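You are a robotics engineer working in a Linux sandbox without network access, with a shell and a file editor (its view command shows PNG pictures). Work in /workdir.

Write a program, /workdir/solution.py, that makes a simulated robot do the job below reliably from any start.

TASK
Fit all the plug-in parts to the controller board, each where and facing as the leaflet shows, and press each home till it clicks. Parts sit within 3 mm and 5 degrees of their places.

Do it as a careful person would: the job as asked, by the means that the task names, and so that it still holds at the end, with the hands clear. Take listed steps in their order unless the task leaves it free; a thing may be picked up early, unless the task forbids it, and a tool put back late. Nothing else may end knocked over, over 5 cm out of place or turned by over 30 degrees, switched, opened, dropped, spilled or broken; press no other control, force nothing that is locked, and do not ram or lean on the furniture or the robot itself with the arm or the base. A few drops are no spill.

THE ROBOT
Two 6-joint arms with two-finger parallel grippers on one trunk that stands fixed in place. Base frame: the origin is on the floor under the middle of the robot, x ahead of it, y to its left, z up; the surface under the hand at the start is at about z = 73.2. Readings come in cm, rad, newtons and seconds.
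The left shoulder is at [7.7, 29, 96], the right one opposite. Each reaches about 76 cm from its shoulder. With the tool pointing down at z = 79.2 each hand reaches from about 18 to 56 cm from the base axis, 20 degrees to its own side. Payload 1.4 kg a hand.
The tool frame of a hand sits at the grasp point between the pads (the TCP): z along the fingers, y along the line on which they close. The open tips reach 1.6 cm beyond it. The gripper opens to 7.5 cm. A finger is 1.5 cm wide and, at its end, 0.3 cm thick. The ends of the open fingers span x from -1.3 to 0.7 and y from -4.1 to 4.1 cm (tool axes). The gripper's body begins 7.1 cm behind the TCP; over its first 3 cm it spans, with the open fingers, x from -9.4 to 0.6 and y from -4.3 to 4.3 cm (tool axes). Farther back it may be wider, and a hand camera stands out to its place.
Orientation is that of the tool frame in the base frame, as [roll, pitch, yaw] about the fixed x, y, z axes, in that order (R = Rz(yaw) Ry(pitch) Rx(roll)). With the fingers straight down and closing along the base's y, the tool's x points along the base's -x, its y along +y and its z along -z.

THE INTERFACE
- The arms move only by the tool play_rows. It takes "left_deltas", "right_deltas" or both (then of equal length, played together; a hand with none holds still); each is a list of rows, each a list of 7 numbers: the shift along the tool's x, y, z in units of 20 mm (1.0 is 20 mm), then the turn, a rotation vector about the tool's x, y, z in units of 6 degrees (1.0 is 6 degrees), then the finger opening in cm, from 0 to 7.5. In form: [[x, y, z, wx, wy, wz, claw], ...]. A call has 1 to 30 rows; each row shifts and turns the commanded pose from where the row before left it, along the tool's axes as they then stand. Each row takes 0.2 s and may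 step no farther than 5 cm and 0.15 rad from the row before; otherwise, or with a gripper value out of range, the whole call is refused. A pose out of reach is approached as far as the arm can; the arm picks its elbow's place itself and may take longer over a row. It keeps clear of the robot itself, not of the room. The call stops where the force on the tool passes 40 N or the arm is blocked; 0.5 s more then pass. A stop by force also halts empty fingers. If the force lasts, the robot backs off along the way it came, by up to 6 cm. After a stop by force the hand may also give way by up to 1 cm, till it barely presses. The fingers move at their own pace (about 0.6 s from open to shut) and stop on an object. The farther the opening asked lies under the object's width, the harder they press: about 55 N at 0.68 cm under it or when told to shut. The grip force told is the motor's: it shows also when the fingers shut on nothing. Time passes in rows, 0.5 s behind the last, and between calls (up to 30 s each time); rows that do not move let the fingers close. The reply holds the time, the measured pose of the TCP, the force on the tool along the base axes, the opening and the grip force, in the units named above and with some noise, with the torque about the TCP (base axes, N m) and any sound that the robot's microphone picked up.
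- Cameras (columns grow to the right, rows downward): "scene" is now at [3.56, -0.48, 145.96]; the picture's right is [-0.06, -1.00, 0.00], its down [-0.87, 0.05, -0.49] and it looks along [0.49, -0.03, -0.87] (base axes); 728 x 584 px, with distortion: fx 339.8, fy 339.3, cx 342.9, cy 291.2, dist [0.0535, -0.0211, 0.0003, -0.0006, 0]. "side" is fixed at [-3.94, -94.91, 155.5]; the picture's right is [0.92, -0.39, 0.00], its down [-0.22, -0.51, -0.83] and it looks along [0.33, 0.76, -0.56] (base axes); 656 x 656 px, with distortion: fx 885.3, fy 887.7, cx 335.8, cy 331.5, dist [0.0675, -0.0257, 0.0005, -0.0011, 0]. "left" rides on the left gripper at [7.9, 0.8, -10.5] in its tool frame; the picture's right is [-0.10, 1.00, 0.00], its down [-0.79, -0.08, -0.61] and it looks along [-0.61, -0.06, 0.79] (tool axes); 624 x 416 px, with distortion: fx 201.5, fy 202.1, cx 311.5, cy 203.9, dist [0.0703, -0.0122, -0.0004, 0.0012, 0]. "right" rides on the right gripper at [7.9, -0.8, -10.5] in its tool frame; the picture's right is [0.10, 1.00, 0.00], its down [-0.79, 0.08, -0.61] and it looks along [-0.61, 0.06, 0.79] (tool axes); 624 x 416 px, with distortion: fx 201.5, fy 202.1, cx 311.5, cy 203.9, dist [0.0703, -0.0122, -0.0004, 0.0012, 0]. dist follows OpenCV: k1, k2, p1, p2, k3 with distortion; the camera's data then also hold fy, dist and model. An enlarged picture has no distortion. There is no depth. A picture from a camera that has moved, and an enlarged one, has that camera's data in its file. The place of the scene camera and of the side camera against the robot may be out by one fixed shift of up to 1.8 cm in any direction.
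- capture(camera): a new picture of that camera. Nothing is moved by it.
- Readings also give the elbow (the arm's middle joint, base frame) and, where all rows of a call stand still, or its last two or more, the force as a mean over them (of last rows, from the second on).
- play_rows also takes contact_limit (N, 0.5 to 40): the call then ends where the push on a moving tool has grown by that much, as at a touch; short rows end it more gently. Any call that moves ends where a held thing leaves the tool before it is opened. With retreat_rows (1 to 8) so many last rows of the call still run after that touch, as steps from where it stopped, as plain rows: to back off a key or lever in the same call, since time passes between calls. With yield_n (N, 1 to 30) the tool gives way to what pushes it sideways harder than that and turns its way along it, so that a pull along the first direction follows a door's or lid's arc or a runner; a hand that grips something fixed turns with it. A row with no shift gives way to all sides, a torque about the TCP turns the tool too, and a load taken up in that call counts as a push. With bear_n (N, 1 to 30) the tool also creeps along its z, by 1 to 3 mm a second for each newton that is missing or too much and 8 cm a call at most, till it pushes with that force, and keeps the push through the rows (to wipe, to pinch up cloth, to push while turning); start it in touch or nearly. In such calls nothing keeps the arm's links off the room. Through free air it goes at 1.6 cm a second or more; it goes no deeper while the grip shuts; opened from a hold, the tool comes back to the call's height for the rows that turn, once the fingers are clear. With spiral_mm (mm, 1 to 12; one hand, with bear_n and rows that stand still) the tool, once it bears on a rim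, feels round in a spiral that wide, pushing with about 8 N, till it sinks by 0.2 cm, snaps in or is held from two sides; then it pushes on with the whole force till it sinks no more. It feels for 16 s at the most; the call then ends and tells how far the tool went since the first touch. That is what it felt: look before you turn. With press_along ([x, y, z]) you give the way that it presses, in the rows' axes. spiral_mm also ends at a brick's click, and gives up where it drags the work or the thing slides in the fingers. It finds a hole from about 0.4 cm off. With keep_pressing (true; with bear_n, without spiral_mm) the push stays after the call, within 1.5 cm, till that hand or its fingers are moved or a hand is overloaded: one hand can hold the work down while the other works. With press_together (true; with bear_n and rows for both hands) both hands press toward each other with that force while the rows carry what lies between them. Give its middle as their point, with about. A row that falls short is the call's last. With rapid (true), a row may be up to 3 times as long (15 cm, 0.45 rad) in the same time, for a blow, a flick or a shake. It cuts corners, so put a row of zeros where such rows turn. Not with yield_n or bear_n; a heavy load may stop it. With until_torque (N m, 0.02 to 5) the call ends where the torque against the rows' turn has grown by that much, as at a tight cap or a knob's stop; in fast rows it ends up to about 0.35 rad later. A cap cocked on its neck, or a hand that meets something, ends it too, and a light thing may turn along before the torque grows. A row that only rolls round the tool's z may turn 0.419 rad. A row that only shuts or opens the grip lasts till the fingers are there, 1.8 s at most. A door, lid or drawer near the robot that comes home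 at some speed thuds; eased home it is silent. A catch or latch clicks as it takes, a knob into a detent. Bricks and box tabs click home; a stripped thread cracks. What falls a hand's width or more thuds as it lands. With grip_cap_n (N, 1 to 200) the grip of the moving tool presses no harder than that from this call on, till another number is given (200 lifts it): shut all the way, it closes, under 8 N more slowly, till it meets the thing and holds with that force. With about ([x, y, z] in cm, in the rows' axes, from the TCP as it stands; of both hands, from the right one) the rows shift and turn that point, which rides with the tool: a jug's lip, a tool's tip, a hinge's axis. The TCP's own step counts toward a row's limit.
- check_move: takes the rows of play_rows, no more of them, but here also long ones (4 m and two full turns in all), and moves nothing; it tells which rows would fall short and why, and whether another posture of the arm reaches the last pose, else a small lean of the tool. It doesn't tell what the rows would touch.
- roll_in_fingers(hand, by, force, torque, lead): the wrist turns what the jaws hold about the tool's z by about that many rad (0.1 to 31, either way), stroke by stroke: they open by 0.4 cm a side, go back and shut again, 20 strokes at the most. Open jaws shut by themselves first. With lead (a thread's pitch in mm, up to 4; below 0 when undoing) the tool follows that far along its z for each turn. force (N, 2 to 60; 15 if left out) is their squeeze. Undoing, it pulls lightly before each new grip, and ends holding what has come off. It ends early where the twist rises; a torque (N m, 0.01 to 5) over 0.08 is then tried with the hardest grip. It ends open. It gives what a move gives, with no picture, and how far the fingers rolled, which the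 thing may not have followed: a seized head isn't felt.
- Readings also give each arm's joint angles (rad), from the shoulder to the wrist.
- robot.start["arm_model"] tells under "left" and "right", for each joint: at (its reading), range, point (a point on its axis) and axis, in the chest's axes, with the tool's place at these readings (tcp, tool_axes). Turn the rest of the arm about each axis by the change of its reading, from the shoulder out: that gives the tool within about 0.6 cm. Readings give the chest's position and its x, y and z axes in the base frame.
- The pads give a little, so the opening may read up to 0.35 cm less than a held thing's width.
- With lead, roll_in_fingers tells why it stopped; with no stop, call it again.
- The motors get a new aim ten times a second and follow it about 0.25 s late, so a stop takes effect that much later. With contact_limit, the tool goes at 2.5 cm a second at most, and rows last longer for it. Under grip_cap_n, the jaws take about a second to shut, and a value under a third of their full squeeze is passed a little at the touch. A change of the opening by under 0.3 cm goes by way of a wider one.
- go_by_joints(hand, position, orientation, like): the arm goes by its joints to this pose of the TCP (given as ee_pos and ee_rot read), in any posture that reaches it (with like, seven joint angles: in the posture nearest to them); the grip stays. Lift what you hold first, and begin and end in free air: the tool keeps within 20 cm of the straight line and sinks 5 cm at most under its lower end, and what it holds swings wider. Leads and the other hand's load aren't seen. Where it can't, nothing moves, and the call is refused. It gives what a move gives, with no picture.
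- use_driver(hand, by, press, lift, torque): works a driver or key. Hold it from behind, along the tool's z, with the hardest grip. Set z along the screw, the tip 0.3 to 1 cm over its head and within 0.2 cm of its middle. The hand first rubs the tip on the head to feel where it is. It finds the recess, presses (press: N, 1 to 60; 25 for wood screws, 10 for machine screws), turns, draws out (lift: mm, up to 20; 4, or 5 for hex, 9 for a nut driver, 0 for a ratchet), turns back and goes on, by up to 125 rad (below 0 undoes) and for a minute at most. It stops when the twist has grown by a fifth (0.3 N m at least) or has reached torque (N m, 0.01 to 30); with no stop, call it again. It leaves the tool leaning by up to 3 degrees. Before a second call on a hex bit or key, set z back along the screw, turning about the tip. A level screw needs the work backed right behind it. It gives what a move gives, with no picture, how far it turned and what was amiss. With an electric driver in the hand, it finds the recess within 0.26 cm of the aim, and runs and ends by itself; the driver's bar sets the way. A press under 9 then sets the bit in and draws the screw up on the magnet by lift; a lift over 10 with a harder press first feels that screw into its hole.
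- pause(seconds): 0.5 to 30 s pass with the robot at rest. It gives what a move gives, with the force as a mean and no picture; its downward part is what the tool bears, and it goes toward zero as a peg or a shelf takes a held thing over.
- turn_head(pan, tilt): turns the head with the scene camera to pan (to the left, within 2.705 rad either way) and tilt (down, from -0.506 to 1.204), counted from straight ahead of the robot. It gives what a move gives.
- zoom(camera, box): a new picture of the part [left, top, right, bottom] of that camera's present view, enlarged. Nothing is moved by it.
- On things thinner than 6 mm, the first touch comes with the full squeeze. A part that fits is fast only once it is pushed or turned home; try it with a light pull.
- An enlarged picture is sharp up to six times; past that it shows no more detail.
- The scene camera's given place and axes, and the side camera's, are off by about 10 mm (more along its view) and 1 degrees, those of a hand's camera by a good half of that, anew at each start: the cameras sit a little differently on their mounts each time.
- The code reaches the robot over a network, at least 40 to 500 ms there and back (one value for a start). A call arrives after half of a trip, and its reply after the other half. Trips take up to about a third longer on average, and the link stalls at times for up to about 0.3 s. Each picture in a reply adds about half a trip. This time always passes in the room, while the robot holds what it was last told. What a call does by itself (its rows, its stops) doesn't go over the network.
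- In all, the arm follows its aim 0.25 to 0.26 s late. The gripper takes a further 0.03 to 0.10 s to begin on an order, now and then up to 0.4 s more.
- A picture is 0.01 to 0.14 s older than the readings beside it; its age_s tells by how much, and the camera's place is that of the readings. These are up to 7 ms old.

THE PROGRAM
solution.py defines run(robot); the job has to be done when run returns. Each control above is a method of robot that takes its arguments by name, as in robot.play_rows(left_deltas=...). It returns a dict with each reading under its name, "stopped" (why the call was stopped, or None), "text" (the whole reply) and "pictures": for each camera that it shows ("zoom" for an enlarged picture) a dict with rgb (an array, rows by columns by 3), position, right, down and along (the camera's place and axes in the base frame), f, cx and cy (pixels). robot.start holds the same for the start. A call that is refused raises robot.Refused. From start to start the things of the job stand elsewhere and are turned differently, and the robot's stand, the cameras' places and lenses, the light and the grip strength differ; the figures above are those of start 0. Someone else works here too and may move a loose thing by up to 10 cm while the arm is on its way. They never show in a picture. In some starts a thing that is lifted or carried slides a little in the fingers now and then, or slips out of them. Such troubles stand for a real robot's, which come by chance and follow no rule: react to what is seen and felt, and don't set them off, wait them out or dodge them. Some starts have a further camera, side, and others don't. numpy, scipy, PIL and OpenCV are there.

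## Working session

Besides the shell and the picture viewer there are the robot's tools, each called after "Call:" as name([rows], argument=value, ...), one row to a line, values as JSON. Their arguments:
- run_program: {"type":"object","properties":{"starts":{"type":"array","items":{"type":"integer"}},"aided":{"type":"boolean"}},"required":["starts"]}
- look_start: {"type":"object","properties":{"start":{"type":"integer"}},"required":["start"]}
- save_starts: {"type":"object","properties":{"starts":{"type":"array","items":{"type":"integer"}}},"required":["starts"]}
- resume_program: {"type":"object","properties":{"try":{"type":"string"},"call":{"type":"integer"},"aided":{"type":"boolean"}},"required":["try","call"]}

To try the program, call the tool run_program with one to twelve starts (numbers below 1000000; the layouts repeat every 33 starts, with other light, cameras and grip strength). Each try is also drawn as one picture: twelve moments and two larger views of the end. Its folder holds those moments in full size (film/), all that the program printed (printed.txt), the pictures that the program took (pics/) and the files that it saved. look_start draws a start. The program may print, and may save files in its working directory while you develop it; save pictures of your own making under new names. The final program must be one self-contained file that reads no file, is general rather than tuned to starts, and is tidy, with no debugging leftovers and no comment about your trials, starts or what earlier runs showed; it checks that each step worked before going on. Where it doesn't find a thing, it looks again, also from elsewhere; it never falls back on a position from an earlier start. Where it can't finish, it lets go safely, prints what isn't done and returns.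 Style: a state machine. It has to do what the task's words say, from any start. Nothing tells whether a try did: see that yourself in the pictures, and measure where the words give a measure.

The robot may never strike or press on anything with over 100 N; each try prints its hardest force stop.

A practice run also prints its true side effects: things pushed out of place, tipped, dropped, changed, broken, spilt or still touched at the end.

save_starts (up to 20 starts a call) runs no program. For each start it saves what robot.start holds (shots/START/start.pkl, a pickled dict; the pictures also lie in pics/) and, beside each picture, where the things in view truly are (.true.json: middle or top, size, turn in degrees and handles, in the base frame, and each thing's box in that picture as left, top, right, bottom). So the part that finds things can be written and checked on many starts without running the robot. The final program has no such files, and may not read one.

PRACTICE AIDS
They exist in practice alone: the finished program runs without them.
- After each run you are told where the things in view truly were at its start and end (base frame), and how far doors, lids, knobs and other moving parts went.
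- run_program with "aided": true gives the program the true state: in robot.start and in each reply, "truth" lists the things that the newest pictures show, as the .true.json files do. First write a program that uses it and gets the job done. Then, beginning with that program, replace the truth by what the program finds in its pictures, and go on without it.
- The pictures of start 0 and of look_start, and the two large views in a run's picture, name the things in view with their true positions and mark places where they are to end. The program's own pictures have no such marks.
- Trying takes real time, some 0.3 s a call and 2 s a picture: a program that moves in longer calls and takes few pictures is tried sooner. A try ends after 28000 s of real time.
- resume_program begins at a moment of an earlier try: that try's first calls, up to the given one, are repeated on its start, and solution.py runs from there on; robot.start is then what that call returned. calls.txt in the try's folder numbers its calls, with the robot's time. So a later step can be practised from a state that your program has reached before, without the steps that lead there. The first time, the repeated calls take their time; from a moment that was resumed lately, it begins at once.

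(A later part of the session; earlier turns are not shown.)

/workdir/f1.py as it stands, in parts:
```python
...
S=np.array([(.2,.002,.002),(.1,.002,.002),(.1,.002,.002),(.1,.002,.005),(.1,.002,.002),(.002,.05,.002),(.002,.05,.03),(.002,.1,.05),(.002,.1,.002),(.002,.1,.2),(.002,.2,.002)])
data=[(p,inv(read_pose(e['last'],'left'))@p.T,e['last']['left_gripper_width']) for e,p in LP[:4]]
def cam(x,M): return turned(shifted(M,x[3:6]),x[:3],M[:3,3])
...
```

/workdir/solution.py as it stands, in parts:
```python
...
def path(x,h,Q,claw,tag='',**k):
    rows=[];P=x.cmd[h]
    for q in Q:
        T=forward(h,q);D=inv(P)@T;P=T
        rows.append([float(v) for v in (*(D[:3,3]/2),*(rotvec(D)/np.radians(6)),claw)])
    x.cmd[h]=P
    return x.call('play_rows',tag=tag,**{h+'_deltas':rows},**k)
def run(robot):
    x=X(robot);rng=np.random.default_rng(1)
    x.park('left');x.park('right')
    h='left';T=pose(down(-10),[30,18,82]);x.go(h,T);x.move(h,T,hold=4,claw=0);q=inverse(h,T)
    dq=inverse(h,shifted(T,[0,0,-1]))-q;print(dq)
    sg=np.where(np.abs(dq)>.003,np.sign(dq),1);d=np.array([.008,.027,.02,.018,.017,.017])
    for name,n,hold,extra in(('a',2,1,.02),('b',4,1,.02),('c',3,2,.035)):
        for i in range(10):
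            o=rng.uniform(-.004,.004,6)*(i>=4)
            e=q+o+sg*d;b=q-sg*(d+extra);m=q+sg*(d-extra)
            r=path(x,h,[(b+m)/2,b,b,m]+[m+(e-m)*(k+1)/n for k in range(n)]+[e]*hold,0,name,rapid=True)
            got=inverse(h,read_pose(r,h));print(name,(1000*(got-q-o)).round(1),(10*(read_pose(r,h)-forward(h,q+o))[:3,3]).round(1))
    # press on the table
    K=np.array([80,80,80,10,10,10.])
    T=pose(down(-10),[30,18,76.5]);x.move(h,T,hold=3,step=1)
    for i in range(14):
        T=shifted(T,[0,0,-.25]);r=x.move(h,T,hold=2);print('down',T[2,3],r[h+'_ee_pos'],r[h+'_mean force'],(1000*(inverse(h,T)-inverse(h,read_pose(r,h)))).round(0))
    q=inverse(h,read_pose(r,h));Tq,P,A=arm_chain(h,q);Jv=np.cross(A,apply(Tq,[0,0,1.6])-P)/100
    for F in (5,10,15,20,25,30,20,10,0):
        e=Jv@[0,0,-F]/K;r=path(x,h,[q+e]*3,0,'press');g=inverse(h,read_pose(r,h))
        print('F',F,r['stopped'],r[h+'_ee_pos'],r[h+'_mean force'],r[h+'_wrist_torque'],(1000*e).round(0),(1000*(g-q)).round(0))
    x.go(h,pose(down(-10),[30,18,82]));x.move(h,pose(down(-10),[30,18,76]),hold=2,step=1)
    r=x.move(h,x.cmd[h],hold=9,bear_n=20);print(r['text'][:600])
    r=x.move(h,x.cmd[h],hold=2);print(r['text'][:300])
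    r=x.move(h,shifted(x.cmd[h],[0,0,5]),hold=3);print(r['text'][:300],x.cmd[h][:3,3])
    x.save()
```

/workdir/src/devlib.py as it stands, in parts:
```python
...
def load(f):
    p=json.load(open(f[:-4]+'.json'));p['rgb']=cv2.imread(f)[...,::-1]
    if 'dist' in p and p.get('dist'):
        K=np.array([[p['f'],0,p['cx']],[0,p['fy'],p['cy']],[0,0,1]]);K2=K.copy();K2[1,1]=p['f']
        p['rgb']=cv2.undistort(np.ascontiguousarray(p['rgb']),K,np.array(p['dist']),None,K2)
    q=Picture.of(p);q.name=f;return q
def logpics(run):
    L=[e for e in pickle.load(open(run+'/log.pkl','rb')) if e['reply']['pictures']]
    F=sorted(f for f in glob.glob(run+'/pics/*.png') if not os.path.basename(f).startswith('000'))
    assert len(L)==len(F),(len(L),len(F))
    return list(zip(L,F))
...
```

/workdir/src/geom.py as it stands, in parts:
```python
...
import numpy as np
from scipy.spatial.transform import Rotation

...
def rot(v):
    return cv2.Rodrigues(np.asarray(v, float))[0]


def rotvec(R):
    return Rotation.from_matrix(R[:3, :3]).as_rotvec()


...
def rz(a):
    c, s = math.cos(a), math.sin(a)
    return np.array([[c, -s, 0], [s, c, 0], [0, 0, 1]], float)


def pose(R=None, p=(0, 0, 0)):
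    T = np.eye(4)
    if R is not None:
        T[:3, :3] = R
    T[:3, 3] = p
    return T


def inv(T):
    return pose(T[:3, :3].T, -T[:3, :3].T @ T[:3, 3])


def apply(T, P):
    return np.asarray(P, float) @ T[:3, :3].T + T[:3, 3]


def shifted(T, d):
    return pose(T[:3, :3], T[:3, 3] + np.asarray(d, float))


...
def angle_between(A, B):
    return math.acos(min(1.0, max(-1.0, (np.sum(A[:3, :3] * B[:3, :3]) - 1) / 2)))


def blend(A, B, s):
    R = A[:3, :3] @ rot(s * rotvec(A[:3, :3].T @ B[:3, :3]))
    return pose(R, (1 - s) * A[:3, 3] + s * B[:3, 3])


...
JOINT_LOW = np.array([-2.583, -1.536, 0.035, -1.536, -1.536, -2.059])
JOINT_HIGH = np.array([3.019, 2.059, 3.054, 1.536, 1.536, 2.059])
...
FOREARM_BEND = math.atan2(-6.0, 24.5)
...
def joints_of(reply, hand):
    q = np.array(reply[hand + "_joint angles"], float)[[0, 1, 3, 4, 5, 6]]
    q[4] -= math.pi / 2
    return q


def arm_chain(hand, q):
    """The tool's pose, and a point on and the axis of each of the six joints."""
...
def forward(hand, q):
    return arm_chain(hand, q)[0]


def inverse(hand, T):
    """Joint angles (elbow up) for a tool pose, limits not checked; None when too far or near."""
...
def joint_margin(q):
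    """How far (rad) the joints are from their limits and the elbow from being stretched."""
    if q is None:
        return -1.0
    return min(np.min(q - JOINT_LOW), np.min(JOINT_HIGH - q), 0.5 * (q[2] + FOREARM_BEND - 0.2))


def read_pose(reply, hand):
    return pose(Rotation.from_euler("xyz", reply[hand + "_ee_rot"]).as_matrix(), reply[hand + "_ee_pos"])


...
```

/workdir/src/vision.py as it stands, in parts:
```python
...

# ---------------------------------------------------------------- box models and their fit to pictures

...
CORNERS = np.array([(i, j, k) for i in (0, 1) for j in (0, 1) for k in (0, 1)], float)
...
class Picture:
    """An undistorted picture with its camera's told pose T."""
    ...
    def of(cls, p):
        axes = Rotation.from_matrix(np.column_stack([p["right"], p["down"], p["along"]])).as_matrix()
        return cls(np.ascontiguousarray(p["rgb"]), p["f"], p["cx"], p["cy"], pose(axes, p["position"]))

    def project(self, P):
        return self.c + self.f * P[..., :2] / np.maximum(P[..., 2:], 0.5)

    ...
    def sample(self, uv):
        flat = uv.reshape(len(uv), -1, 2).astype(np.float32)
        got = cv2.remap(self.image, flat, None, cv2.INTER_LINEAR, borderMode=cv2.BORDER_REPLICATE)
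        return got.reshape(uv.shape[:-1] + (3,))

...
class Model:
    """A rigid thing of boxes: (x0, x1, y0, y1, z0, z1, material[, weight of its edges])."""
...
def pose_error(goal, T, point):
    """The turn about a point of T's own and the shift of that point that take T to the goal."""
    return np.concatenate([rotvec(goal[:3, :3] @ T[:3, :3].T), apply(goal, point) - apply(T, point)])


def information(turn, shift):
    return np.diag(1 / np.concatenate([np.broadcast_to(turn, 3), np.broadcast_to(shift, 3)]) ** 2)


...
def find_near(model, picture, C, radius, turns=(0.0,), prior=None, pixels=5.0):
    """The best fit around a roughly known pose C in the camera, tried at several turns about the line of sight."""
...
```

View /workdir/tmp/m.jpg

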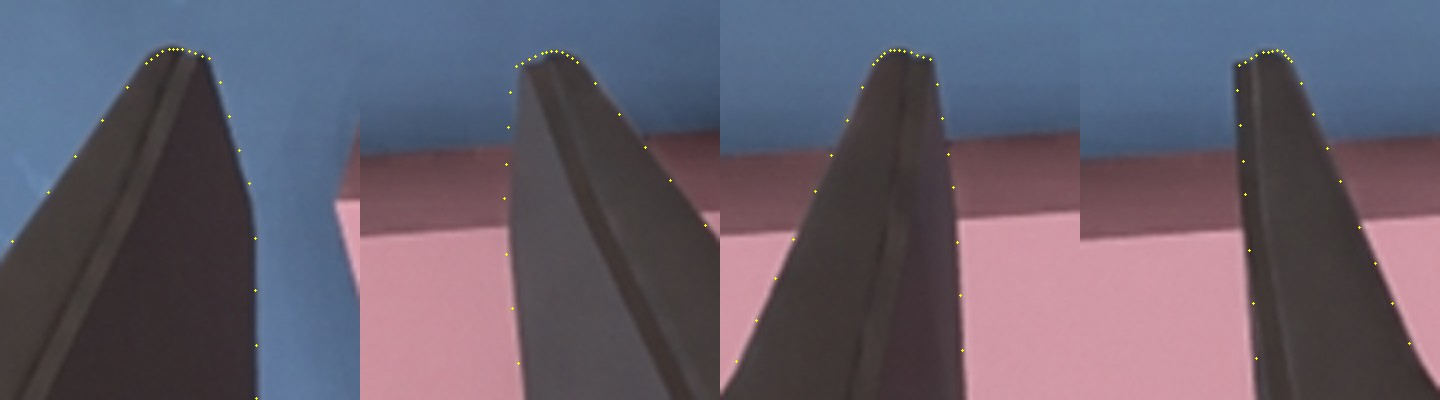

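```bash
cd /workdir; python3 -c "
import pickle;th=pickle.load(open('tmp/board2.pkl','rb'))[0];print({k:round(v,3) for k,v in th.items()})"
cat > src/things.py <<'E'
from vision import *

# ---------------------------------------------------------------- the board and its parts
# Axes of the board and of a fitted part: x to the right, y to the back, z up.
# The board's origin is the middle of its top; a part's is the middle of its pins' ends.

BOARD_HEIGHT = 2.06
DRIVER_PLACES = (-4.5, -1.5, 1.5, 4.5)


def box(x, y, width, depth, z0, z1, material, weight=1.0):
    return x - width / 2, x + width / 2, y - depth / 2, y + depth / 2, z0, z1, material, weight


def socket(x, y, width, depth, height, slot_width, slot_depth, material):
    wall_x, wall_y = (width - slot_width) / 2, (depth - slot_depth) / 2
    return ([box(x, y + s * (depth - wall_y) / 2, width, wall_y, 0, height, material) for s in (-1, 1)] +
            [box(x + s * (width - wall_x) / 2, y, wall_x, slot_depth, 0, height, material) for s in (-1, 1)])


def board_model():
    boxes = [box(0, 0, 18.0, 12.28, -0.16, 0, "pcb"), box(0, -0.25, 20.9, 14.8, -BOARD_HEIGHT, -1.26, "steel", 0)]
    for s in (-1, 1):
        boxes.append(box(7.0 * s, 3.62, 1.41, 1.41, 0, 1.16, "white"))
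        boxes += socket(-5.0, -0.374 + 0.888 * s, 5.07, 0.548, 0.79, 4.77, 0.17, "white")
    for x, colour in zip(DRIVER_PLACES, ("blue", "blue", "blue", "purple")):
        for s, material in ((-1, "red"), (1, colour)):
            boxes += socket(x + 0.638 * s, 3.62, 0.544, 2.256, 0.785, 0.19, 1.89, material)
    boxes.append(box(0.8, -0.27, 1.72, 2.3, 0, 1.06, "white"))
    boxes += socket(5.805, -0.366, 2.8, 0.64, 1.34, 2.53, 0.26, "white")
    for x, width, material in ((-6.6, 2.366, "green"), (-3.41, 1.859, "orange"), (-0.505, 1.343, "grey")):
        boxes += socket(x, -4.576, width, 1.027, 1.064, width - 0.342, 0.685, material)
    for x in (3.0, 6.407):
        boxes += socket(x, -4.566, 1.865, 0.526, 0.86, 1.55, 0.21, "white") + [box(x, -4.566, 0.3, 0.21, 0, 0.86, "white")]
    return Model(boxes)


def driver_model(colour):
    boxes = [box(0, 0, 1.515, 2.03, 0.86, 1.015, colour), (-0.7575, -0.425, -1.015, 1.015, 1.015, 1.15, "red"),
             box(0.15, 0, 1.1, 1.38, 1.015, 1.34, colour)]
    boxes += [box(0.15 + 0.2465 * i, 0, 0.114, 1.38, 1.34, 2.32, colour) for i in range(-2, 3)]
    for s, material in ((-1, "red"), (1, "black")):
        boxes.append(box(0.635 * s, 0, 0.25, 2.03, 0.61, 0.86, material))
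        boxes += [box(0.635 * s, 0.254 * (i - 3.5), 0.064, 0.064, 0, 0.61, "gold", 0.4) for i in range(8)]
    return Model(boxes)


def processor_model():
    boxes = [box(0, 0, 5.1, 2.11, 0.87, 1.03, "blue"), (-2.01, 0.78, -0.83, 0.83, 1.03, 1.79, "silver"),
             (1.12, 2.44, -0.8, 0.8, 1.03, 1.22, "white")]
    for s in (-1, 1):
        boxes.append(box(0, 0.889 * s, 4.85, 0.25, 0.62, 0.87, "black"))
        boxes += [box(0.254 * (i - 9), 0.889 * s, 0.064, 0.064, 0, 0.62, "gold", 0.3) for i in range(19)]
    return Model(boxes)


def relay_model():
    return Model([box(0, 0, 1.53, 2.25, 0.92, 3.4, "yellow"), box(0, 0.735, 1.35, 0.543, 3.3, 3.404, "black"),
                  box(0, -0.63, 0.5, 0.08, 0, 0.92, "gold", 0.5)] +
                 [box(0.407 * s, 0.59, 0.08, 0.467, 0, 0.92, "gold", 0.5) for s in (-1, 1)])


def card_model():
    return Model([box(0, 0, 2.4, 0.206, 0, 3.2, "black"), (-1.045, 1.045, -0.107, 0, 1.35, 3.09, "white")])


def plug_model(poles, colour):
    boxes = [box(0, 0, 0.508 * poles + 0.09, 1.5, 0.8, 2.08, colour),
             box(0, 0.14, 0.508 * poles - 0.06, 0.617, 0, 0.8, colour)]
    for x in 0.508 * (np.arange(poles) - (poles - 1) / 2):
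        boxes += [box(x, 0.337, 0.35, 0.528, 2.0, 2.084, "black"), box(x, -0.75, 0.3, 0.04, 1.45, 1.75, "silver", 0.1)]
    return Model(boxes)


def fuse_model(colour):
    return Model([box(0, 0, 1.87, 0.39, 0.68, 1.8, colour), box(0, 0, 1.9, 0.48, 1.8, 1.93, colour)] +
                 [box(0.48 * s, 0, 0.51, 0.065, 0, 0.68, "silver") for s in (-1, 1)])


def bridge_model():
    boxes = [box(0, 0, 15.4, 4.35, 2.77, 3.12, "orange")]
    for s in (-1, 1):
        boxes += [box(7.0 * s, 0, 1.3, 2.15, 0.92, 2.77, "orange"), box(7.0 * s, 0, 0.5, 0.5, 0, 0.92, "orange", 0.3),
                  box(2.61 * s, 0, 3.93, 3.93, 3.12, 4.08, "black")]
    return Model(boxes)


class Kind:
    """A kind of part: its shape, how deep it goes into its socket and whether it fits turned half round."""

    def __init__(self, name, model, depth, reversible=False):
        self.name, self.model, self.depth, self.reversible = name, model, depth, reversible


BOARD = board_model()
KINDS = {kind.name: kind for kind in (
    Kind("blue driver", driver_model("blue"), 0.61), Kind("purple driver", driver_model("purple"), 0.61),
    Kind("processor", processor_model(), 0.62), Kind("relay", relay_model(), 0.92), Kind("card", card_model(), 1.15),
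    Kind("green plug", plug_model(4, "green"), 0.8), Kind("orange plug", plug_model(3, "orange"), 0.8),
    Kind("grey plug", plug_model(2, "grey"), 0.8), Kind("red fuse", fuse_model("red"), 0.68, True),
    Kind("green fuse", fuse_model("green"), 0.68, True), Kind("bridge", bridge_model(), 0.92, True))}

# The leaflet's steps in their order: the place's name, the part, and where its origin ends on the board.
STEPS = (
    ("X", "blue driver", (-4.5, 3.62, 0.175)), ("Y", "blue driver", (-1.5, 3.62, 0.175)),
    ("Z", "blue driver", (1.5, 3.62, 0.175)), ("E", "purple driver", (4.5, 3.62, 0.175)),
    ("CPU", "processor", (-5.0, -0.374, 0.17)), ("HEAT", "relay", (0.8, -0.32, 0.14)),
    ("CARD", "card", (5.805, -0.366, 0.19)), ("POWER", "green plug", (-6.6, -4.716, 0.26)),
    ("BED", "orange plug", (-3.41, -4.716, 0.26)), ("FAN", "grey plug", (-0.505, -4.716, 0.26)),
    ("10 A", "red fuse", (3.0, -4.566, 0.18)), ("30 A", "green fuse", (6.407, -4.566, 0.18)),
    ("posts", "bridge", (0.0, 3.62, 0.24)))

# ---------------------------------------------------------------- the gripper (tool axes)

TIP = 1.6
# Sections through a finger: z, the least and the greatest x, and its thickness behind the pad.
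FINGER = ((1.6, -0.63, 0.45, 0.3), (0.0, -1.94, 0.5, 0.51), (-1.4, -3.2, 0.54, 0.74), (-3.5, -5.5, 0.6, 1.6),
          (-4.6, -9.4, 0.65, 2.4), (-5.7, -9.4, 0.7, 2.6))
# The outline of a finger as the hand's own camera sees it.
FINGER_OUTLINE = np.array([(-2.41, 0, -0.7), (-1.94, 0, 0), (-1.43, 0, 0.6), (-0.61, 0, 1.58), (0.32, 0, 1.6),
                           (0.4, 0.13, 1.6), (0.4, 0.24, 1.6), (0.45, 0.3, 1.39), (0.5, 0.51, 0),
                           (0.54, 0.74, -1.38), (0.6, 1.59, -3.5)])


class Hull:
    """A convex blocker of sight, the hull of some points grown by a margin."""

    def __init__(self, points, margin):
        planes = ConvexHull(points).equations
        self.normals, self.levels = planes[:, :3], margin - planes[:, 3]

    def depths(self, C, rays):
        room = self.levels - self.normals @ inv(C)[:3, 3]
        rate = rays @ C[:3, :3] @ self.normals.T
        reach = room / np.where(np.abs(rate) < 1e-9, 1e-9, rate)
        near, far = np.where(rate < 0, reach, 0).max(1), np.where(rate >= 0, reach, np.inf).min(1)
        return np.where(near < far, near, np.inf)


def finger_hulls(side):
    corners = [[(x, side * y, z) for x in (x0, x1) for y in (0, thick)] for z, x0, x1, thick in FINGER]
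    return [Hull(sum(corners[:3], []), 0.05), Hull(sum(corners[2:4], []), 0.1), Hull(sum(corners[3:], []), 0.1)]


FINGER_HULLS = {side: finger_hulls(side) for side in (-1, 1)}
PALM_HULL = Hull((-9.4, -6.4, -8.5) + CORNERS * (10.2, 12.8, 2.8), 0.1)
E
sed -i 's/^from scipy.spatial.transform import Rotation/from scipy.spatial import ConvexHull\nfrom scipy.spatial.transform import Rotation/' src/geom.py
cat > src/arms.py <<'E'
from things import *

# ---------------------------------------------------------------- an arm: its errors, its moves and its camera

STIFFNESS = np.array([80.0, 80.0, 80.0, 10.0, 10.0, 10.0])
FRICTION_LAG = np.array([0.007, 0.026, 0.018, 0.017, 0.016, 0.016])
LINK_WEIGHTS = np.array([13.7, 9.8, 4.4, 3.9, 5.9])
HAND_PICTURE = np.array([624, 416])
# An arm's errors: joint offsets, play against the motor's pull, sag per N m, the camera's turn about the TCP, the TCP's shift.
OFFSET, PLAY, SAG, TURN, SHIFT = (slice(a, b) for a, b in ((0, 6), (6, 12), (12, 18), (18, 21), (21, 24)))
ERROR_MEAN = np.concatenate([np.zeros(6), [0.003, 0.0012, 0.0004, 0.0005, 0.0018, 0.001],
                             [0, 0.0008, 0.0005, 0.004, 0.004, 0], np.zeros(6)])
ERROR_SPREAD = np.concatenate([[0.015, 0.015, 0.02, 0.05, 0.05, 0.06], np.full(6, 0.001),
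                               [1e-6, 0.0006, 0.0006, 0.004, 0.004, 1e-6], np.full(3, 0.012), np.full(3, 0.1)])


def gravity_torque(hand, q):
    T, points, axes = arm_chain(hand, q)
    centres = np.vstack([(points[1:4] + points[2:5]) / 2, points[4], apply(T, (-4.4, 0, -9))])
    arm = centres[None] - points[:, None]
    torque = (axes[:, None, 1] * arm[..., 0] - axes[:, None, 0] * arm[..., 1]) * LINK_WEIGHTS / 100
    return np.triu(torque, -1).sum(1)


def point_jacobian(hand, q, point):
    """How a point that rides on the tool (base frame) moves with each joint; 3 x 6."""
    _, points, axes = arm_chain(hand, q)
    return np.cross(axes, point - points).T


class Stance:
    """What an arm's motors read at one moment, and what they were told."""

    def __init__(self, hand, read, aim):
        self.hand, self.read, self.aim = hand, read, aim
        self.pull = np.tanh((aim - read) / (0.7 * FRICTION_LAG))
        self.load = gravity_torque(hand, read)

    def joints(self, errors):
        return self.read + errors[OFFSET] - errors[PLAY] * self.pull + errors[SAG] * self.load

    def tool(self, errors):
        return forward(self.hand, self.joints(errors)) @ pose(None, errors[SHIFT])


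class Arm:
    """One arm. Its joint angles and poses are the true ones, as far as its errors are known."""

    def __init__(self, robot, hand):
        self.robot, self.hand = robot, hand
        self.errors = ERROR_MEAN.copy()
        self.lag = np.array([-FRICTION_LAG, FRICTION_LAG])
        self.claw = 7.5
        self.told = read_pose(robot.start, hand)
        self.aim = inverse(hand, self.told)
        self.hear(robot.start)
        own = robot.start["pictures"][hand]
        self.lens = own["f"], np.array([own["cx"], own["cy"]])
        self.mount = inv(self.told) @ Picture.of(own).T

    def hear(self, reply):
        self.reply = reply
        read = inverse(self.hand, read_pose(reply, self.hand))
        self.stance = Stance(self.hand, joints_of(reply, self.hand) if read is None else read, self.aim)
        self.width = reply[self.hand + "_gripper_width"]
        self.force = np.array(reply.get(self.hand + "_mean force", reply[self.hand + "_force"]))

    @property
    def joints(self):
        return self.stance.joints(self.errors)

    @property
    def tool(self):
        return self.stance.tool(self.errors)

    def camera_on_tool(self, errors=None):
        return pose(rot((self.errors if errors is None else errors)[TURN])) @ self.mount

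    def camera(self, stance=None, errors=None):
        errors = self.errors if errors is None else errors
        return (stance or self.stance).tool(errors) @ self.camera_on_tool(errors)

    def solve(self, T):
        return inverse(self.hand, T @ pose(None, -self.errors[SHIFT]))

    def motor_angles(self, q):
        return q - self.errors[OFFSET] - self.errors[SAG] * gravity_torque(self.hand, q)

    def lead(self, way):
        """How far the aim must lie beyond the joints to keep them going the given ways (-1, 0 or 1 each)."""
        return np.where(way > 0, self.lag[1], np.where(way < 0, self.lag[0], self.lag.mean(0))) + self.errors[PLAY] * way

    def play(self, aims, claw=None, **options):
        """Give the motors these aims, a row each."""
        claws = np.broadcast_to(self.claw if claw is None else claw, len(aims))
        rows = []
        for aim, opening in zip(aims, claws):
            aim = np.clip(aim, JOINT_LOW + 0.01, JOINT_HIGH - 0.01)
            aim[2] = max(aim[2], 0.12 - FOREARM_BEND)
            goal, start = forward(self.hand, aim), self.told
            n = int(max(np.linalg.norm(goal[:3, 3] - start[:3, 3]) / 14.5, angle_between(goal, start) / 0.43)) + 1
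            for k in range(1, n + 1):
                T = blend(start, goal, k / n)
                step, self.told = inv(self.told) @ T, T
                rows.append([*(step[:3, 3] / 2).tolist(), *(rotvec(step) / math.radians(6)).tolist(), float(opening)])
            self.aim, self.claw = aim, float(opening)
        if any(np.linalg.norm(row[:3]) > 2.45 or np.linalg.norm(row[3:6]) > 1.4 for row in rows):
            options["rapid"] = True
        sounds = ""
        for k in range(0, len(rows), 30):
            reply = self.robot.play_rows(**{self.hand + "_deltas": rows[k:k + 30]}, **options)
            self.hear(reply)
            sounds += reply["text"]
            if reply["stopped"]:
                break
        return sounds

    def jump(self, aim):
        """Go to an aim by the robot's own planner, which also puts the commanded pose beyond doubt."""
        T = forward(self.hand, aim)
        reply = self.robot.go_by_joints(hand=self.hand, position=T[:3, 3].tolist(),
                                        orientation=Rotation.from_matrix(T[:3, :3]).as_euler("xyz").tolist())
        self.aim, self.told = np.array(aim, float), T
        self.hear(reply)

    def move(self, path, claw=None, pace=1.0, rest=1, **options):
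        """Go through the joint angles of a path, leading each joint by its friction."""
        q, aims, way = self.joints, [], np.zeros(6)
        begin = q
        for goal in path:
            A, B = forward(self.hand, q), forward(self.hand, goal)
            n = int(max(np.linalg.norm(B[:3, 3] - A[:3, 3]) / 4.5, np.abs(goal - q).max() / 0.2) / pace) + 1
            way = np.where(np.abs(goal - q) > 0.002, np.sign(goal - q), 0)
            aims += [self.motor_angles(q + (goal - q) * k / n) + self.lead(way) for k in range(1, n + 1)]
            begin, q = q, goal
        sounds = self.play(aims + aims[-1:] * rest, claw, **options)
        self.learn_lag(np.where(np.abs(q - begin) > 0.015, way, 0))
        return sounds

    def learn_lag(self, way):
        lag = self.aim - self.stance.read
        for j in np.flatnonzero(way):
            if 0.3 < lag[j] * way[j] / FRICTION_LAG[j] < 2.0:
                self.lag[int(way[j] > 0), j] += 0.25 * (lag[j] - self.lag[int(way[j] > 0), j])

    def line(self, goal, step=1.5):
        """Joint angles along the straight way to a tool pose."""
        start = self.tool
        n = int(max(np.linalg.norm(goal[:3, 3] - start[:3, 3]) / step, angle_between(start, goal) / 0.1)) + 1
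        return [self.solve(blend(start, goal, k / n)) for k in range(1, n + 1)]

    def grip(self, claw, rows=3, **options):
        return self.play([self.aim] * rows, claw, **options)

    def look(self, target=None, zoom=3.0):
        """An enlarged picture of the hand's camera around a point (base frame), with the fingers as blockers."""
        f, centre = self.lens
        if target is not None:
            P = apply(inv(self.camera()), target)
            centre = centre + f * P[:2] / P[2]
        half = HAND_PICTURE / zoom / 2
        centre = np.clip(centre, half, HAND_PICTURE - half)
        frame = np.concatenate([centre - half, centre + half]).round().astype(int).tolist()
        picture = Picture.of(self.robot.zoom(camera=self.hand, box=frame)["pictures"]["zoom"])
        picture.stance, picture.width = self.stance, self.width
        self.add_fingers(picture)
        return picture

    def add_fingers(self, picture):
        V = inv(self.camera_on_tool())
        picture.blockers = [(PALM_HULL, V)] + [(hull, V @ pose(None, (0, side * picture.width / 2, 0)))
                                               for side in (-1, 1) for hull in FINGER_HULLS[side]]

    def find_fingers(self, pictures):
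        """Correct the camera's place on the tool by where the open fingers lie in these pictures."""
        ends = np.repeat(FINGER_OUTLINE[:-1], 4, axis=0)
        along = np.repeat(np.diff(FINGER_OUTLINE, axis=0), 4, axis=0)
        outline = ends + along * np.tile((0.15, 0.38, 0.62, 0.85), len(FINGER_OUTLINE) - 1)[:, None]
        V = inv(self.mount)
        sets = []
        for picture in pictures:
            for side in (-1, 1):
                Q = apply(V, outline * (1, side, 1) + (0, side * picture.width / 2, 0))
                t = picture.project(Q + 0.01 * (along * (1, side, 1)) @ V[:3, :3].T) - picture.project(Q)
                sets.append((picture, Q, side * t[:, ::-1] * (-1, 1) / np.linalg.norm(t, axis=1, keepdims=True)))

        def contrast(shifts):
            total = 0.0
            for picture, Q, inward in sets:
                uv = picture.project(Q + shifts[:, None])
                outside, inside = (picture.sample(uv + s * gap * inward) for s in (-1, 1))
                dark = 1 / (1 + (inside.max(-1) / 130) ** 6) / (1 + (np.ptp(inside, axis=-1) / 30) ** 4)
                step = np.linalg.norm(outside - inside, axis=-1)
                total = total + (dark * step / (step + 40)).mean(1)
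            return total / len(sets)

        shift = np.zeros(3)
        for spans, counts in (((1.2, 1.2, 1.8), (25, 25, 13)), ((0.12, 0.12, 0.36), (9, 9, 13)), ((0.04, 0.04, 0.1), (9, 9, 11))):
            gap = max(1.5, 1.2 * spans[0] / counts[0] * pictures[0].f / 13)
            grid = np.stack(np.meshgrid(*(np.linspace(-s, s, n) for s, n in zip(spans, counts))), -1).reshape(-1, 3)
            scores = contrast(shift + grid)
            shift = shift + grid[np.argmax(scores)]
        self.mount = inv(shifted(V, shift))
        return scores.max(), shift


class Calibration:
    """The board's pose and both arms' errors, fitted to all sights of the board from the hands."""

    def __init__(self, arms, board):
        self.arms, self.first_guess, self.board, self.sights = arms, board, board, []
        self.state = np.zeros(4 + 24 * len(arms))
        self.spread = np.concatenate([(0.05, 1.5, 1.5, 0.3)] + [ERROR_SPREAD] * len(arms))

    def add(self, arm, picture, fitted):
        """Take in the board's fitted pose in a hand's picture."""
        doubt = 4 * np.linalg.inv(fitted.information + 1e-6 * np.eye(6))
        doubt += np.linalg.inv(information(0.0015, 0.035))
        self.sights.append((arm, picture.stance, fitted.T, np.linalg.cholesky(np.linalg.inv(doubt)).T))
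        self.solve()

    def solve(self):
        for _ in range(3):
            H = np.diag(1 / self.spread ** 2)
            b = -H @ self.state
            for arm, stance, seen, weight in self.sights:
                miss, J = self.system(arm, stance, seen)
                miss, J = weight @ miss, weight @ J
                trust = 1 / (1 + miss @ miss / 40)
                H += trust * J.T @ J
                b += trust * J.T @ miss
            self.state += np.linalg.solve(H, b)
            self.board = pose(rz(self.state[0]) @ self.first_guess[:3, :3], self.first_guess[:3, 3] + self.state[1:4])
            for k, arm in enumerate(self.arms):
                arm.errors = ERROR_MEAN + self.state[4 + 24 * k:28 + 24 * k]

    def system(self, arm, stance, seen):
        """How far the board is seen from where it is expected, and how that expectation changes with the state."""
        flange, points, axes = arm_chain(arm.hand, stance.joints(arm.errors))
        tool = flange @ pose(None, arm.errors[SHIFT])
        V = inv(tool @ arm.camera_on_tool())
        centre = apply(self.board, BOARD.centre)

        def turns(axes, points):
            return np.hstack([axes, np.cross(axes, centre - points)]).T

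        joints, R = turns(axes, points), tool[:3, :3]
        J = np.zeros((6, len(self.state)))
        J[:, :1] = turns(np.array([[0.0, 0.0, 1.0]]), self.board[:3, 3])
        J[3:, 1:4] = np.eye(3)
        k = 4 + 24 * self.arms.index(arm)
        J[:, k:k + 24] = -np.hstack([joints, -joints * stance.pull, joints * stance.load, turns(R.T, tool[:3, 3]),
                                     np.vstack([np.zeros((3, 3)), R])])
        return pose_error(seen, V @ self.board, BOARD.centre), np.vstack([V[:3, :3] @ J[:3], V[:3, :3] @ J[3:]])
E
cat > k4.py <<'E'
import sys,time;sys.path.insert(0,'src')
from devlib import *
from arms import *
class R: start=pickle.load(open('shots/0/start.pkl','rb'))
LP=[(e,f) for e,f in logpics('runs/009_start0') if e['tag']=='board']
for h,L in (('left',[(e,f) for e,f in logpics('runs/009_start0') if e['tag']=='own'][:1]),('right',LP[:1]),('right',LP[1:2]),('right',LP[2:3]),('right',LP[3:7])):
    a=Arm(R,h);P=[]
    for e,f in L:
        p=load(f);p.width=e['last'][h+'_gripper_width'];P.append(p)
    t=time.time();print(h,a.find_fingers(P),a.mount[:3,3],time.time()-t)
cal=Calibration([a],pose(rz(-np.pi/2),[47.5,-.6,75.26]))
for i,(e,f) in enumerate(LP):
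    p=load(f);p.width=7.5;p.stance=Stance(h,inverse(h,read_pose(e['last'],h)),inverse(h,e['cmd'][h]));a.add_fingers(p)
    C=inv(a.camera(p.stance))@cal.board;t=time.time()
    r=find_near(BOARD,p,C,90 if i<2 else 25,(-.15,-.1,-.05,0,.05,.1,.15) if i<1 else (0,))
    er=pose_error(r.T,C,BOARD.centre);t1=time.time()
    if r.support>.45: cal.add(a,p,r)
    print(i,round(r.support,2),np.degrees(er[:3]).round(2),er[3:].round(2),'%.2f %.2f'%(t1-t,time.time()-t1))
print(np.degrees(a.errors[:21]).reshape(-1,3),a.errors[SHIFT],cal.state[:4])
E
python3 k4.py
```

```text
{'W': np.float64(17.991), 'D': np.float64(12.279), 'py': np.float64(-0.249), 'PW': np.float64(20.9), 'PD': np.float64(14.829), 'pz': np.float64(0.917), 'postx': np.float64(7.007), 'dy': np.float64(3.617), 'postw': np.float64(1.409), 'posth': np.float64(1.156), 'dp': np.float64(3.003), 'dr': np.float64(0.638), 'dw': np.float64(0.544), 'dl': np.float64(2.256), 'dh': np.float64(0.785), 'diw': np.float64(0.188), 'dil': np.float64(1.885), 'cx': np.float64(-5.008), 'cy': np.float64(-0.374), 'cr': np.float64(0.888), 'cl': np.float64(5.066), 'cw': np.float64(0.548), 'ch': np.float64(0.791), 'cil': np.float64(4.771), 'ciw': np.float64(0.169), 'hx': np.float64(0.795), 'hy': np.float64(-0.27), 'hw': np.float64(1.72), 'hd': np.float64(2.303), 'hh': np.float64(1.057), 'hsx': np.float64(0.41), 'hsy': np.float64(0.451), 'hsw': np.float64(0.207), 'hsl': np.float64(0.54), 'hsy2': np.float64(0.741), 'hsl2': np.float64(0.673), 'kx': np.float64(5.805), 'ky': np.float64(-0.366), 'kl': np.float64(2.804), 'kw': np.float64(0.64), 'kh': np.float64(1.338), 'kil': np.float64(2.526), 'kiw': np.float64(0.26), 'x4': np.float64(-6.601), 'w4': np.float64(2.366), 'x3': np.float64(-3.41), 'w3': np.float64(1.859), 'x2': np.float64(-0.505), 'w2':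 np.float64(1.343), 'ty': np.float64(-4.576), 'td': np.float64(1.027), 'th': np.float64(1.064), 'twall': np.float64(0.171), 'f1': np.float64(3.0), 'f2': np.float64(6.407), 'fy': np.float64(-4.566), 'fl': np.float64(1.865), 'fw': np.float64(0.526), 'fh': np.float64(0.861), 'fil': np.float64(1.605), 'fiw': np.float64(0.212), 'fmid': np.float64(0.254)}
left (np.float32(0.51874363), array([-0.41, -0.29,  0.5 ])) [  7.984   1.113 -11.065] 0.2167530059814453
right (np.float32(0.41732675), array([0.09, 0.28, 0.48])) [  8.432  -0.904 -10.72 ] 0.19985079765319824
right (np.float32(0.40047342), array([0.1, 0.3, 0.5])) [  8.459  -0.916 -10.723] 0.19793033599853516
right (np.float32(0.41164863), array([0.1, 0.2, 0.6])) [  8.441  -0.915 -10.863] 0.20043253898620605
right (np.float32(0.48226702), array([0.09, 0.28, 0.48])) [  8.432  -0.904 -10.72 ] 0.7464652061462402
0 0.79 [-0.15 -1.43  6.35] [ 0.16 -0.95 -0.32] 1.13 0.00
1 0.7 [-0.44  0.1   0.02] [-0.03  0.12  0.14] 0.17 0.00
2 0.85 [-0.39  0.43  0.85] [-0.11  0.1   0.23] 0.12 0.00
3 0.7 [0.27 0.01 0.29] [ 0.01 -0.02  0.04] 0.14 0.01
4 0.79 [ 0.19  0.13 -0.13] [ 0.09 -0.04 -0.08] 0.17 0.01
5 0.75 [0.1  0.05 0.08] [-0.02 -0.    0.  ] 0.16 0.01
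6 0.67 [ 0.14 -0.01  0.29] [-0.05  0.08  0.07] 0.14 0.01
7 0.78 [ 0.28 -0.17 -0.02] [ 0.01 -0.03 -0.05] 0.17 0.01
8 0.72 [-0.13  0.04  0.16] [0.06 0.03 0.06] 0.14 0.01
9 0.76 [-0.1  -0.01 -0.15] [-0.04  0.06  0.02] 0.18 0.01
10 0.63 [-0.03 -0.12  0.08] [ 0.03 -0.03 -0.06] 0.14 0.01
11 0.73 [0.07 0.02 0.  ] [ 0.06  0.04 -0.02] 0.15 0.01
12 0.86 [ 0.07 -0.2  -0.11] [ 0.01  0.02 -0.  ] 0.16 0.01
13 0.77 [-0.05  0.08 -0.01] [-0.02 -0.01 -0.01] 0.15 0.02
14 0.67 [-0.06 -0.1  -0.24] [0.   0.02 0.  ] 0.17 0.01
15 0.79 [-0.09 -0.22 -0.03] [ 0.03  0.03 -0.01] 0.18 0.02
16 0.82 [-0.17  0.11  0.01] [-0.02  0.02  0.05] 0.18 0.02
17 0.81 [ 0.05 -0.17  0.03] [-0.02 -0.05  0.01] 0.19 0.02
18 0.79 [-0.01  0.16 -0.09] [-0.06 -0.04 -0.01] 0.18 0.03
19 0.66 [ 0.25 -0.15 -0.07] [-0.01  0.02 -0.05] 0.17 0.04
20 0.79 [0.05 0.15 0.14] [ 0.08 -0.03  0.  ] 0.14 0.02
21 0.83 [ 0.13  0.12 -0.06] [-0.01 -0.05  0.01] 0.17 0.02
22 0.83 [-0.02 -0.15  0.02] [ 0.02 -0.05 -0.03] 0.16 0.03
23 0.78 [0.12 0.07 0.1 ] [0.04 0.07 0.03] 0.15 0.03
24 0.79 [ 0.13 -0.17 -0.04] [-0.03 -0.02 -0.05] 0.16 0.03
25 0.81 [ 0.09 -0.04 -0.26] [-0.06  0.03 -0.07] 0.18 0.02
[[ 0.341 -0.051 -0.277]
 [-1.586  1.908 -4.995]
 [ 0.192  0.093  0.034]
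 [ 0.057  0.138  0.095]
 [ 0.     0.04   0.037]
 [ 0.4    0.318 -0.   ]
 [ 0.27  -0.287 -0.262]] [ 0.148  0.017 -0.163] [-0.001  0.65  -0.96  -0.245]
```

```bash
cd /workdir; cat > src/exp2.py <<'E'
from arms import *
import pickle,time
np.set_printoptions(precision=2,suppress=True,linewidth=160)
PARK=np.array([-0.8,-0.1,1.75,1.25,0,0])
def down(yaw=0,lean=0,side=0): return rz(np.radians(yaw))@ry(np.pi-np.radians(lean))@rx(np.radians(side))
def sounds(t): return [l for l in t.split('\n') if 'sound' in l or 'click' in l or 'stop' in l]
class E:
    def __init__(s,robot,board):
        s.r=robot;s.a={h:Arm(robot,h) for h in SIDE};s.cal=Calibration(list(s.a.values()),board);s.log=[];s.t0=time.time()
        for a in s.a.values(): a.jump(PARK)
    def look(s,a,p=None,z=3.,tag='',**k):
        pic=a.look(p,z);s.log.append(dict(tag=tag,hand=a.hand,stance=pic.stance,width=pic.width,reply=dict(pictures=1),**k));return pic
    def save(s):
        pickle.dump(s.log,open('log.pkl','wb'));pickle.dump(({h:(a.errors,a.mount) for h,a in s.a.items()},s.cal.board),open('cal.pkl','wb'));print('real s',time.time()-s.t0)
    def view(s,a,P,R,d):
        M=a.mount;return pose(R,np.array(P)-R@(M[:3,3]+M[:3,2]*d))
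    def calibrate(s,h):
        a=s.a[h];sg=SIDE[h];B=s.cal.board[:3,3];pics=[]
        for i,(y,l,sd) in enumerate(((30,5,0),(110,-10,15),(60,25,-20),(-30,10,15),(0,-15,-10))):
            T=s.view(a,B,down(-sg*y,l,sg*sd),27);q=a.solve(T)
            if joint_margin(q)<.05: print('skip',i);continue
            if i==0: a.move([a.solve(pose(down(-sg*y),[30,sg*20,92]))],pace=2)
            a.move([q],pace=2,rest=2);p=s.look(a,None,2.6,'cal')
            if not pics: print(a.find_fingers([p]));a.add_fingers(p)
            C=inv(a.camera())@s.cal.board
            r=find_near(BOARD,p,C,90 if len(pics)<2 else 25,(-.15,-.1,-.05,0,.05,.1,.15) if not pics else (0,));pics.append(p)
            er=pose_error(r.T,C,BOARD.centre);print('cal',round(r.support,2),np.degrees(er[:3]),er[3:])
            if r.support>.45: s.cal.add(a,p,r)
    def reach(s,a,T,n=2,tol=.1,**k):
        a.move(a.line(T),**k)
        for i in range(n):
            if np.linalg.norm(a.tool[:3,3]-T[:3,3])<tol: break
            a.move([a.solve(T)])
    def see(s,a,m,T,z=4,rad=40,tag='part',pri=information(.05,[5,5,.3])):
        p=s.look(a,apply(T,m.centre),z,tag);r=find_near(m,p,inv(a.camera())@T,rad,(0,),pri)
        T2=a.camera()@r.T;er=pose_error(T2,T,m.centre);print(tag,round(r.support,2),np.degrees(er[:3]),er[3:]);return T2
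    def both(s,a,m,H,z=4,tag='both'):
        """held part's pose on the board and in the camera"""
        p=s.look(a,a.tool[:3,3]+a.tool[:3,2]*2,z,tag)
        r=fit(m,[(p,np.eye(4))],H,(8,5,3,2,2),(H,information(.03,.1)));p.blockers.append((m,r.T))
        C=inv(a.camera())@s.cal.board;b=fit(BOARD,[(p,np.eye(4))],C,(8,5,3,2,2),(C,information(.004,.2)))
        s.log[-1].update(part=r.T,board=b.T)
        return inv(b.T)@r.T,r.T,b,r
    def push(s,a,q,F,point,rows=3,way=None):
        J=point_jacobian(a.hand,q,point);e=J.T@F/100/STIFFNESS
        return a.play([a.motor_angles(q)+e+a.lead(np.zeros(6) if way is None else way)]*rows)
E
cat > solution.py <<'E'
import sys;sys.path.insert(0,'/workdir/src')
from exp2 import *
def run(robot):
    x=E(robot,pose(rz(-np.pi/2),[47.5,-.6,75.26]));rng=np.random.default_rng(0)
    try: go(x,rng)
    finally: x.save()
def go(x,rng):
    x.calibrate('left');a=x.a['left'];m=KINDS['blue driver'].model;B=x.cal.board;print(B[:3,3])
    P=pose(rz(np.radians(-87)),[36.1,13.1,B[2,3]-2.06]);G=pose(down(90),[.15,-.3,1.3+TIP])
    a.move([a.solve(shifted(P@G,[0,0,9]))],pace=2,rest=2);P=x.see(a,m,P,5,120)
    x.reach(a,shifted(P@G,[0,0,2.5]),claw=2.4);P=x.see(a,m,P,5,40);print('foot',P[:3,3])
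    x.reach(a,P@G,pace=.3);print(inv(P)@a.tool[:,3]);x.see(a,m,P,5,20)
    a.grip(0,5);print('width',a.width,a.reply['left_grasp_force']);P=x.see(a,m,P,5,20);H=inv(a.camera())@P
    x.reach(a,shifted(a.tool,[0,0,7]),0);P=x.see(a,m,a.camera()@H,5,20);H=inv(a.camera())@P;print('in hand',(inv(a.tool)@P)[:3,3])
    S=pose(None,STEPS[0][2])
    def tool_for(rel): return x.cal.board@rel@inv(a.camera_on_tool()@H)
    x.reach(a,tool_for(shifted(S,[0,0,5])),0);x.reach(a,tool_for(shifted(S,[0,0,1.1])),pace=.5)
    for i in range(2):
        rel,H,b,r=x.both(a,m,H);print('rel',rel[:3,3]-S[:3,3],np.degrees(rotvec(rel)),round(b.support,2),round(r.support,2));x.cal.add(a,type('p',(),dict(stance=a.stance)),b)
        x.reach(a,tool_for(shifted(S,[0,0,.9])),pace=.5)
    for i in range(14):
        o=np.r_[rng.uniform(-.16,.16,2),0]*(i>0)
        x.reach(a,tool_for(shifted(S,o+[0,0,.85])),3,.08,pace=.3);k0=(inv(x.cal.board)@a.camera()@H)[:3,3]-S[:3,3]
        a.move(a.line(tool_for(shifted(S,o+[0,0,.25])),.15),rest=2);k1=(inv(x.cal.board)@a.camera()@H)[:3,3]-S[:3,3]
        rel,H,b,r=x.both(a,m,H);print(i,'aim',o[:2],'hover',k0,'kin',k1,'seen',rel[:3,3]-S[:3,3],np.degrees(rotvec(rel)),a.force,round(b.support,2),round(r.support,2))
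        if i>=11 and rel[2,3]-S[2,3]<.45: break
        a.move(a.line(shifted(a.tool,[0,0,1.]),.3))
    for F in (3,6,10,14,18,22,26,30):
        t=x.push(a,a.joints,np.array([0,0,-F]),(a.camera()@H)[:3,3]);k1=(inv(x.cal.board)@a.camera()@H)[:3,3]-S[:3,3]
        rel,H,b,r=x.both(a,m,H);print('F',F,a.force,'kin',k1,'seen',rel[:3,3]-S[:3,3],np.degrees(rotvec(rel)),sounds(t))
        if 'click' in t: print(t[-400:]);break
    x.push(a,a.joints,np.zeros(3),np.zeros(3));a.grip(2.2);x.reach(a,shifted(a.tool,[0,0,6]),0)
    P=pose(rz(np.radians(64)),[44.2,5,74.15]);m=KINDS['purple driver'].model;G=pose(down(-90),[.15,.3,1.35+TIP])
    a.move([a.solve(shifted(P@G,[0,0,7]))],rest=2);P=x.see(a,m,P,5,120)
    x.reach(a,shifted(P@G,[0,0,2.5]),claw=2.);P=x.see(a,m,P,5,40);print('foot',P[:3,3])
    x.reach(a,P@G,pace=.3);print(inv(P)@a.tool[:,3]);a.grip(0,5);print('width',a.width);x.see(a,m,P,5,20);T=a.tool
    for dz in (.3,.6,1,1.5,2,3):
        t=a.move(a.line(shifted(T,[0,0,dz]),.3),rest=2);print(dz,a.tool[:3,3]-T[:3,3],a.force,a.width,sounds(t));x.look(a,None,4,'pull')
E
```

```text
(no output)
```

Call:
run_program(starts=[0])

```text
start 0: the program crashed; ended at 24 s after 23 calls; force stops 0; side effects: cb driver1 is still touched; picture: runs/012_start0/film.png
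truly, at the start (base frame, cm): stepper driver middle [36.1, 13.1, 74.3], turned -87.0 degrees; stepper driver middle [49.2, -4.5, 75.4], turned -175.0 degrees; stepper driver middle [59.4, 1.1, 74.3], turned -116.0 degrees; stepper driver middle [44.2, 5.0, 75.3], turned 64.0 degrees; processor module middle [40.1, -1.6, 75.2], turned -126.0 degrees; relay middle [34.2, 1.8, 74.9], turned 76.0 degrees; memory card middle [54.8, 28.0, 75.0], turned -90.0 degrees; terminal plug middle [37.1, -22.4, 74.2], turned -21.0 degrees; terminal plug middle [59.2, -3.9, 74.2], turned 90.0 degrees; terminal plug middle [29.4, -14.1, 74.2], turned -58.0 degrees; flat fuse middle [38.2, -14.7, 73.4], turned -4.0 degrees; flat fuse middle [51.3, -11.0, 74.2], turned -49.0 degrees; fan bridge middle [54.1, -26.0, 75.8], turned -90.0 degrees; nozzle pack middle [47.5, 44.5, 74.1], turned -170.0 degrees
truly, at the end (base frame, cm): stepper driver middle [36.0, 12.9, 81.3], turned -88.0 degrees; stepper driver middle [49.2, -4.5, 75.4], turned -175.0 degrees; stepper driver middle [59.4, 1.1, 74.3], turned -116.0 degrees; stepper driver middle [44.2, 5.0, 75.3], turned 64.0 degrees; processor module middle [40.1, -1.6, 75.2], turned -126.0 degrees; relay middle [34.2, 1.8, 74.9], turned 76.0 degrees; memory card middle [54.8, 28.0, 75.0], turned -90.0 degrees; terminal plug middle [37.1, -22.4, 74.2], turned -21.0 degrees; terminal plug middle [59.2, -3.9, 74.2], turned 90.0 degrees; terminal plug middle [29.4, -14.1, 74.2], turned -58.0 degrees; flat fuse middle [38.2, -14.7, 73.4], turned -4.0 degrees; flat fuse middle [51.3, -11.0, 74.2], turned -49.0 degrees; fan bridge middle [54.1, -26.0, 75.8], turned -90.0 degrees; nozzle pack middle [47.5, 44.5, 74.1], turned -170.0 degrees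; controller board leaflet middle [72.8, 9.1, 86.5], turned -91.0 degrees; scrap tray middle [50.5, -51.0, 74.6], turned -90.0 degrees
truly, parts that move: teal spares box right lid wing turns from 90 (shut) to 0 (open) degrees: 0 at the start, 0 to 0 on the way, 0 at the end; teal spares box lid flap turns from 90 (shut) to 0 (open) degrees: 0 at the start, 0 to 0 on the way, 0 at the end
(np.float32(0.50102854), array([-0.4 , -0.28,  0.48]))
cal 0.78 [-0.45 -1.54  0.79] [-1.13  0.23  0.62]
skip 1
cal 0.61 [0.34 0.39 0.19] [ 0.05  0.26 -0.06]
cal 0.77 [ 0.27 -0.25 -0.36] [-0.13 -0.01  0.02]
skip 4
[47.02 -0.97 75.27]
part 0.7 [ 0.7   0.57 -0.07] [-0.71  0.11 -0.21]
part 0.79 [-0.68 -1.13 -0.18] [ 0.11 -0.07  0.05]
foot [35.52 13.14 73.06]
[ 0.2  -0.41  2.74  1.  ]
part 0.79 [ 0.15  0.42 -0.02] [-0.03 -0.    0.05]
width 1.4 54.8
part 0.79 [ 0.44  0.44 -1.12] [-0.06 -0.17  0.07]
part 0.8 [-0.04  0.02  0.13] [ 0.02 -0.   -0.03]
in hand [-0.35  0.01  2.71]
real s 25.650033950805664
Traceback (most recent call last):
  File "solution.py", line 5, in run
    try: go(x,rng)
         ~~^^^^^^^
  File "solution.py", line 17, in go
    x.reach(a,tool_for(shifted(S,[0,0,5])),0);x.reach(a,tool_for(shifted(S,[0,0,1.1])),pace=.5)
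    ~~~~~~~^^^^^^^^^^^^^^^^^^^^^^^^^^^^^^^^^^
  File "/workdir/src/exp2.py", line 30, in reach
    a.move(a.line(T),**k)
    ~~~~~~^^^^^^^^^^^^^^^
  File "/workdir/src/arms.py", line 131, in move
    A, B = forward(self.hand, q), forward(self.hand, goal)
                                  ~~~~~~~^^^^^^^^^^^^^^^^^
  File "/workdir/src/geom.py", line 124, in forward
    return arm_chain(hand, q)[0]
           ~~~~~~~~~^^^^^^^^^
  File "/workdir/src/geom.py", line 104, in arm_chain
    H = rz(s * q[0])
               ~^^^
TypeError: 'NoneType' object is not subscriptable
```

```bash
cd /workdir; cat runs/012_start0/printed.txt | head -48
```

```text
(np.float32(0.50102854), array([-0.4 , -0.28,  0.48]))
cal 0.78 [-0.45 -1.54  0.79] [-1.13  0.23  0.62]
skip 1
cal 0.61 [0.34 0.39 0.19] [ 0.05  0.26 -0.06]
cal 0.77 [ 0.27 -0.25 -0.36] [-0.13 -0.01  0.02]
skip 4
[47.02 -0.97 75.27]
part 0.7 [ 0.7   0.57 -0.07] [-0.71  0.11 -0.21]
part 0.79 [-0.68 -1.13 -0.18] [ 0.11 -0.07  0.05]
foot [35.52 13.14 73.06]
[ 0.2  -0.41  2.74  1.  ]
part 0.79 [ 0.15  0.42 -0.02] [-0.03 -0.    0.05]
width 1.4 54.8
part 0.79 [ 0.44  0.44 -1.12] [-0.06 -0.17  0.07]
part 0.8 [-0.04  0.02  0.13] [ 0.02 -0.   -0.03]
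in hand [-0.35  0.01  2.71]
real s 25.650033950805664
Traceback (most recent call last):
  File "solution.py", line 5, in run
    try: go(x,rng)
         ~~^^^^^^^
  File "solution.py", line 17, in go
    x.reach(a,tool_for(shifted(S,[0,0,5])),0);x.reach(a,tool_for(shifted(S,[0,0,1.1])),pace=.5)
    ~~~~~~~^^^^^^^^^^^^^^^^^^^^^^^^^^^^^^^^^^
  File "/workdir/src/exp2.py", line 30, in reach
    a.move(a.line(T),**k)
    ~~~~~~^^^^^^^^^^^^^^^
  File "/workdir/src/arms.py", line 131, in move
    A, B = forward(self.hand, q), forward(self.hand, goal)
                                  ~~~~~~~^^^^^^^^^^^^^^^^^
  File "/workdir/src/geom.py", line 124, in forward
    return arm_chain(hand, q)[0]
           ~~~~~~~~~^^^^^^^^^
  File "/workdir/src/geom.py", line 104, in arm_chain
    H = rz(s * q[0])
               ~^^^
TypeError: 'NoneType' object is not subscriptable
```

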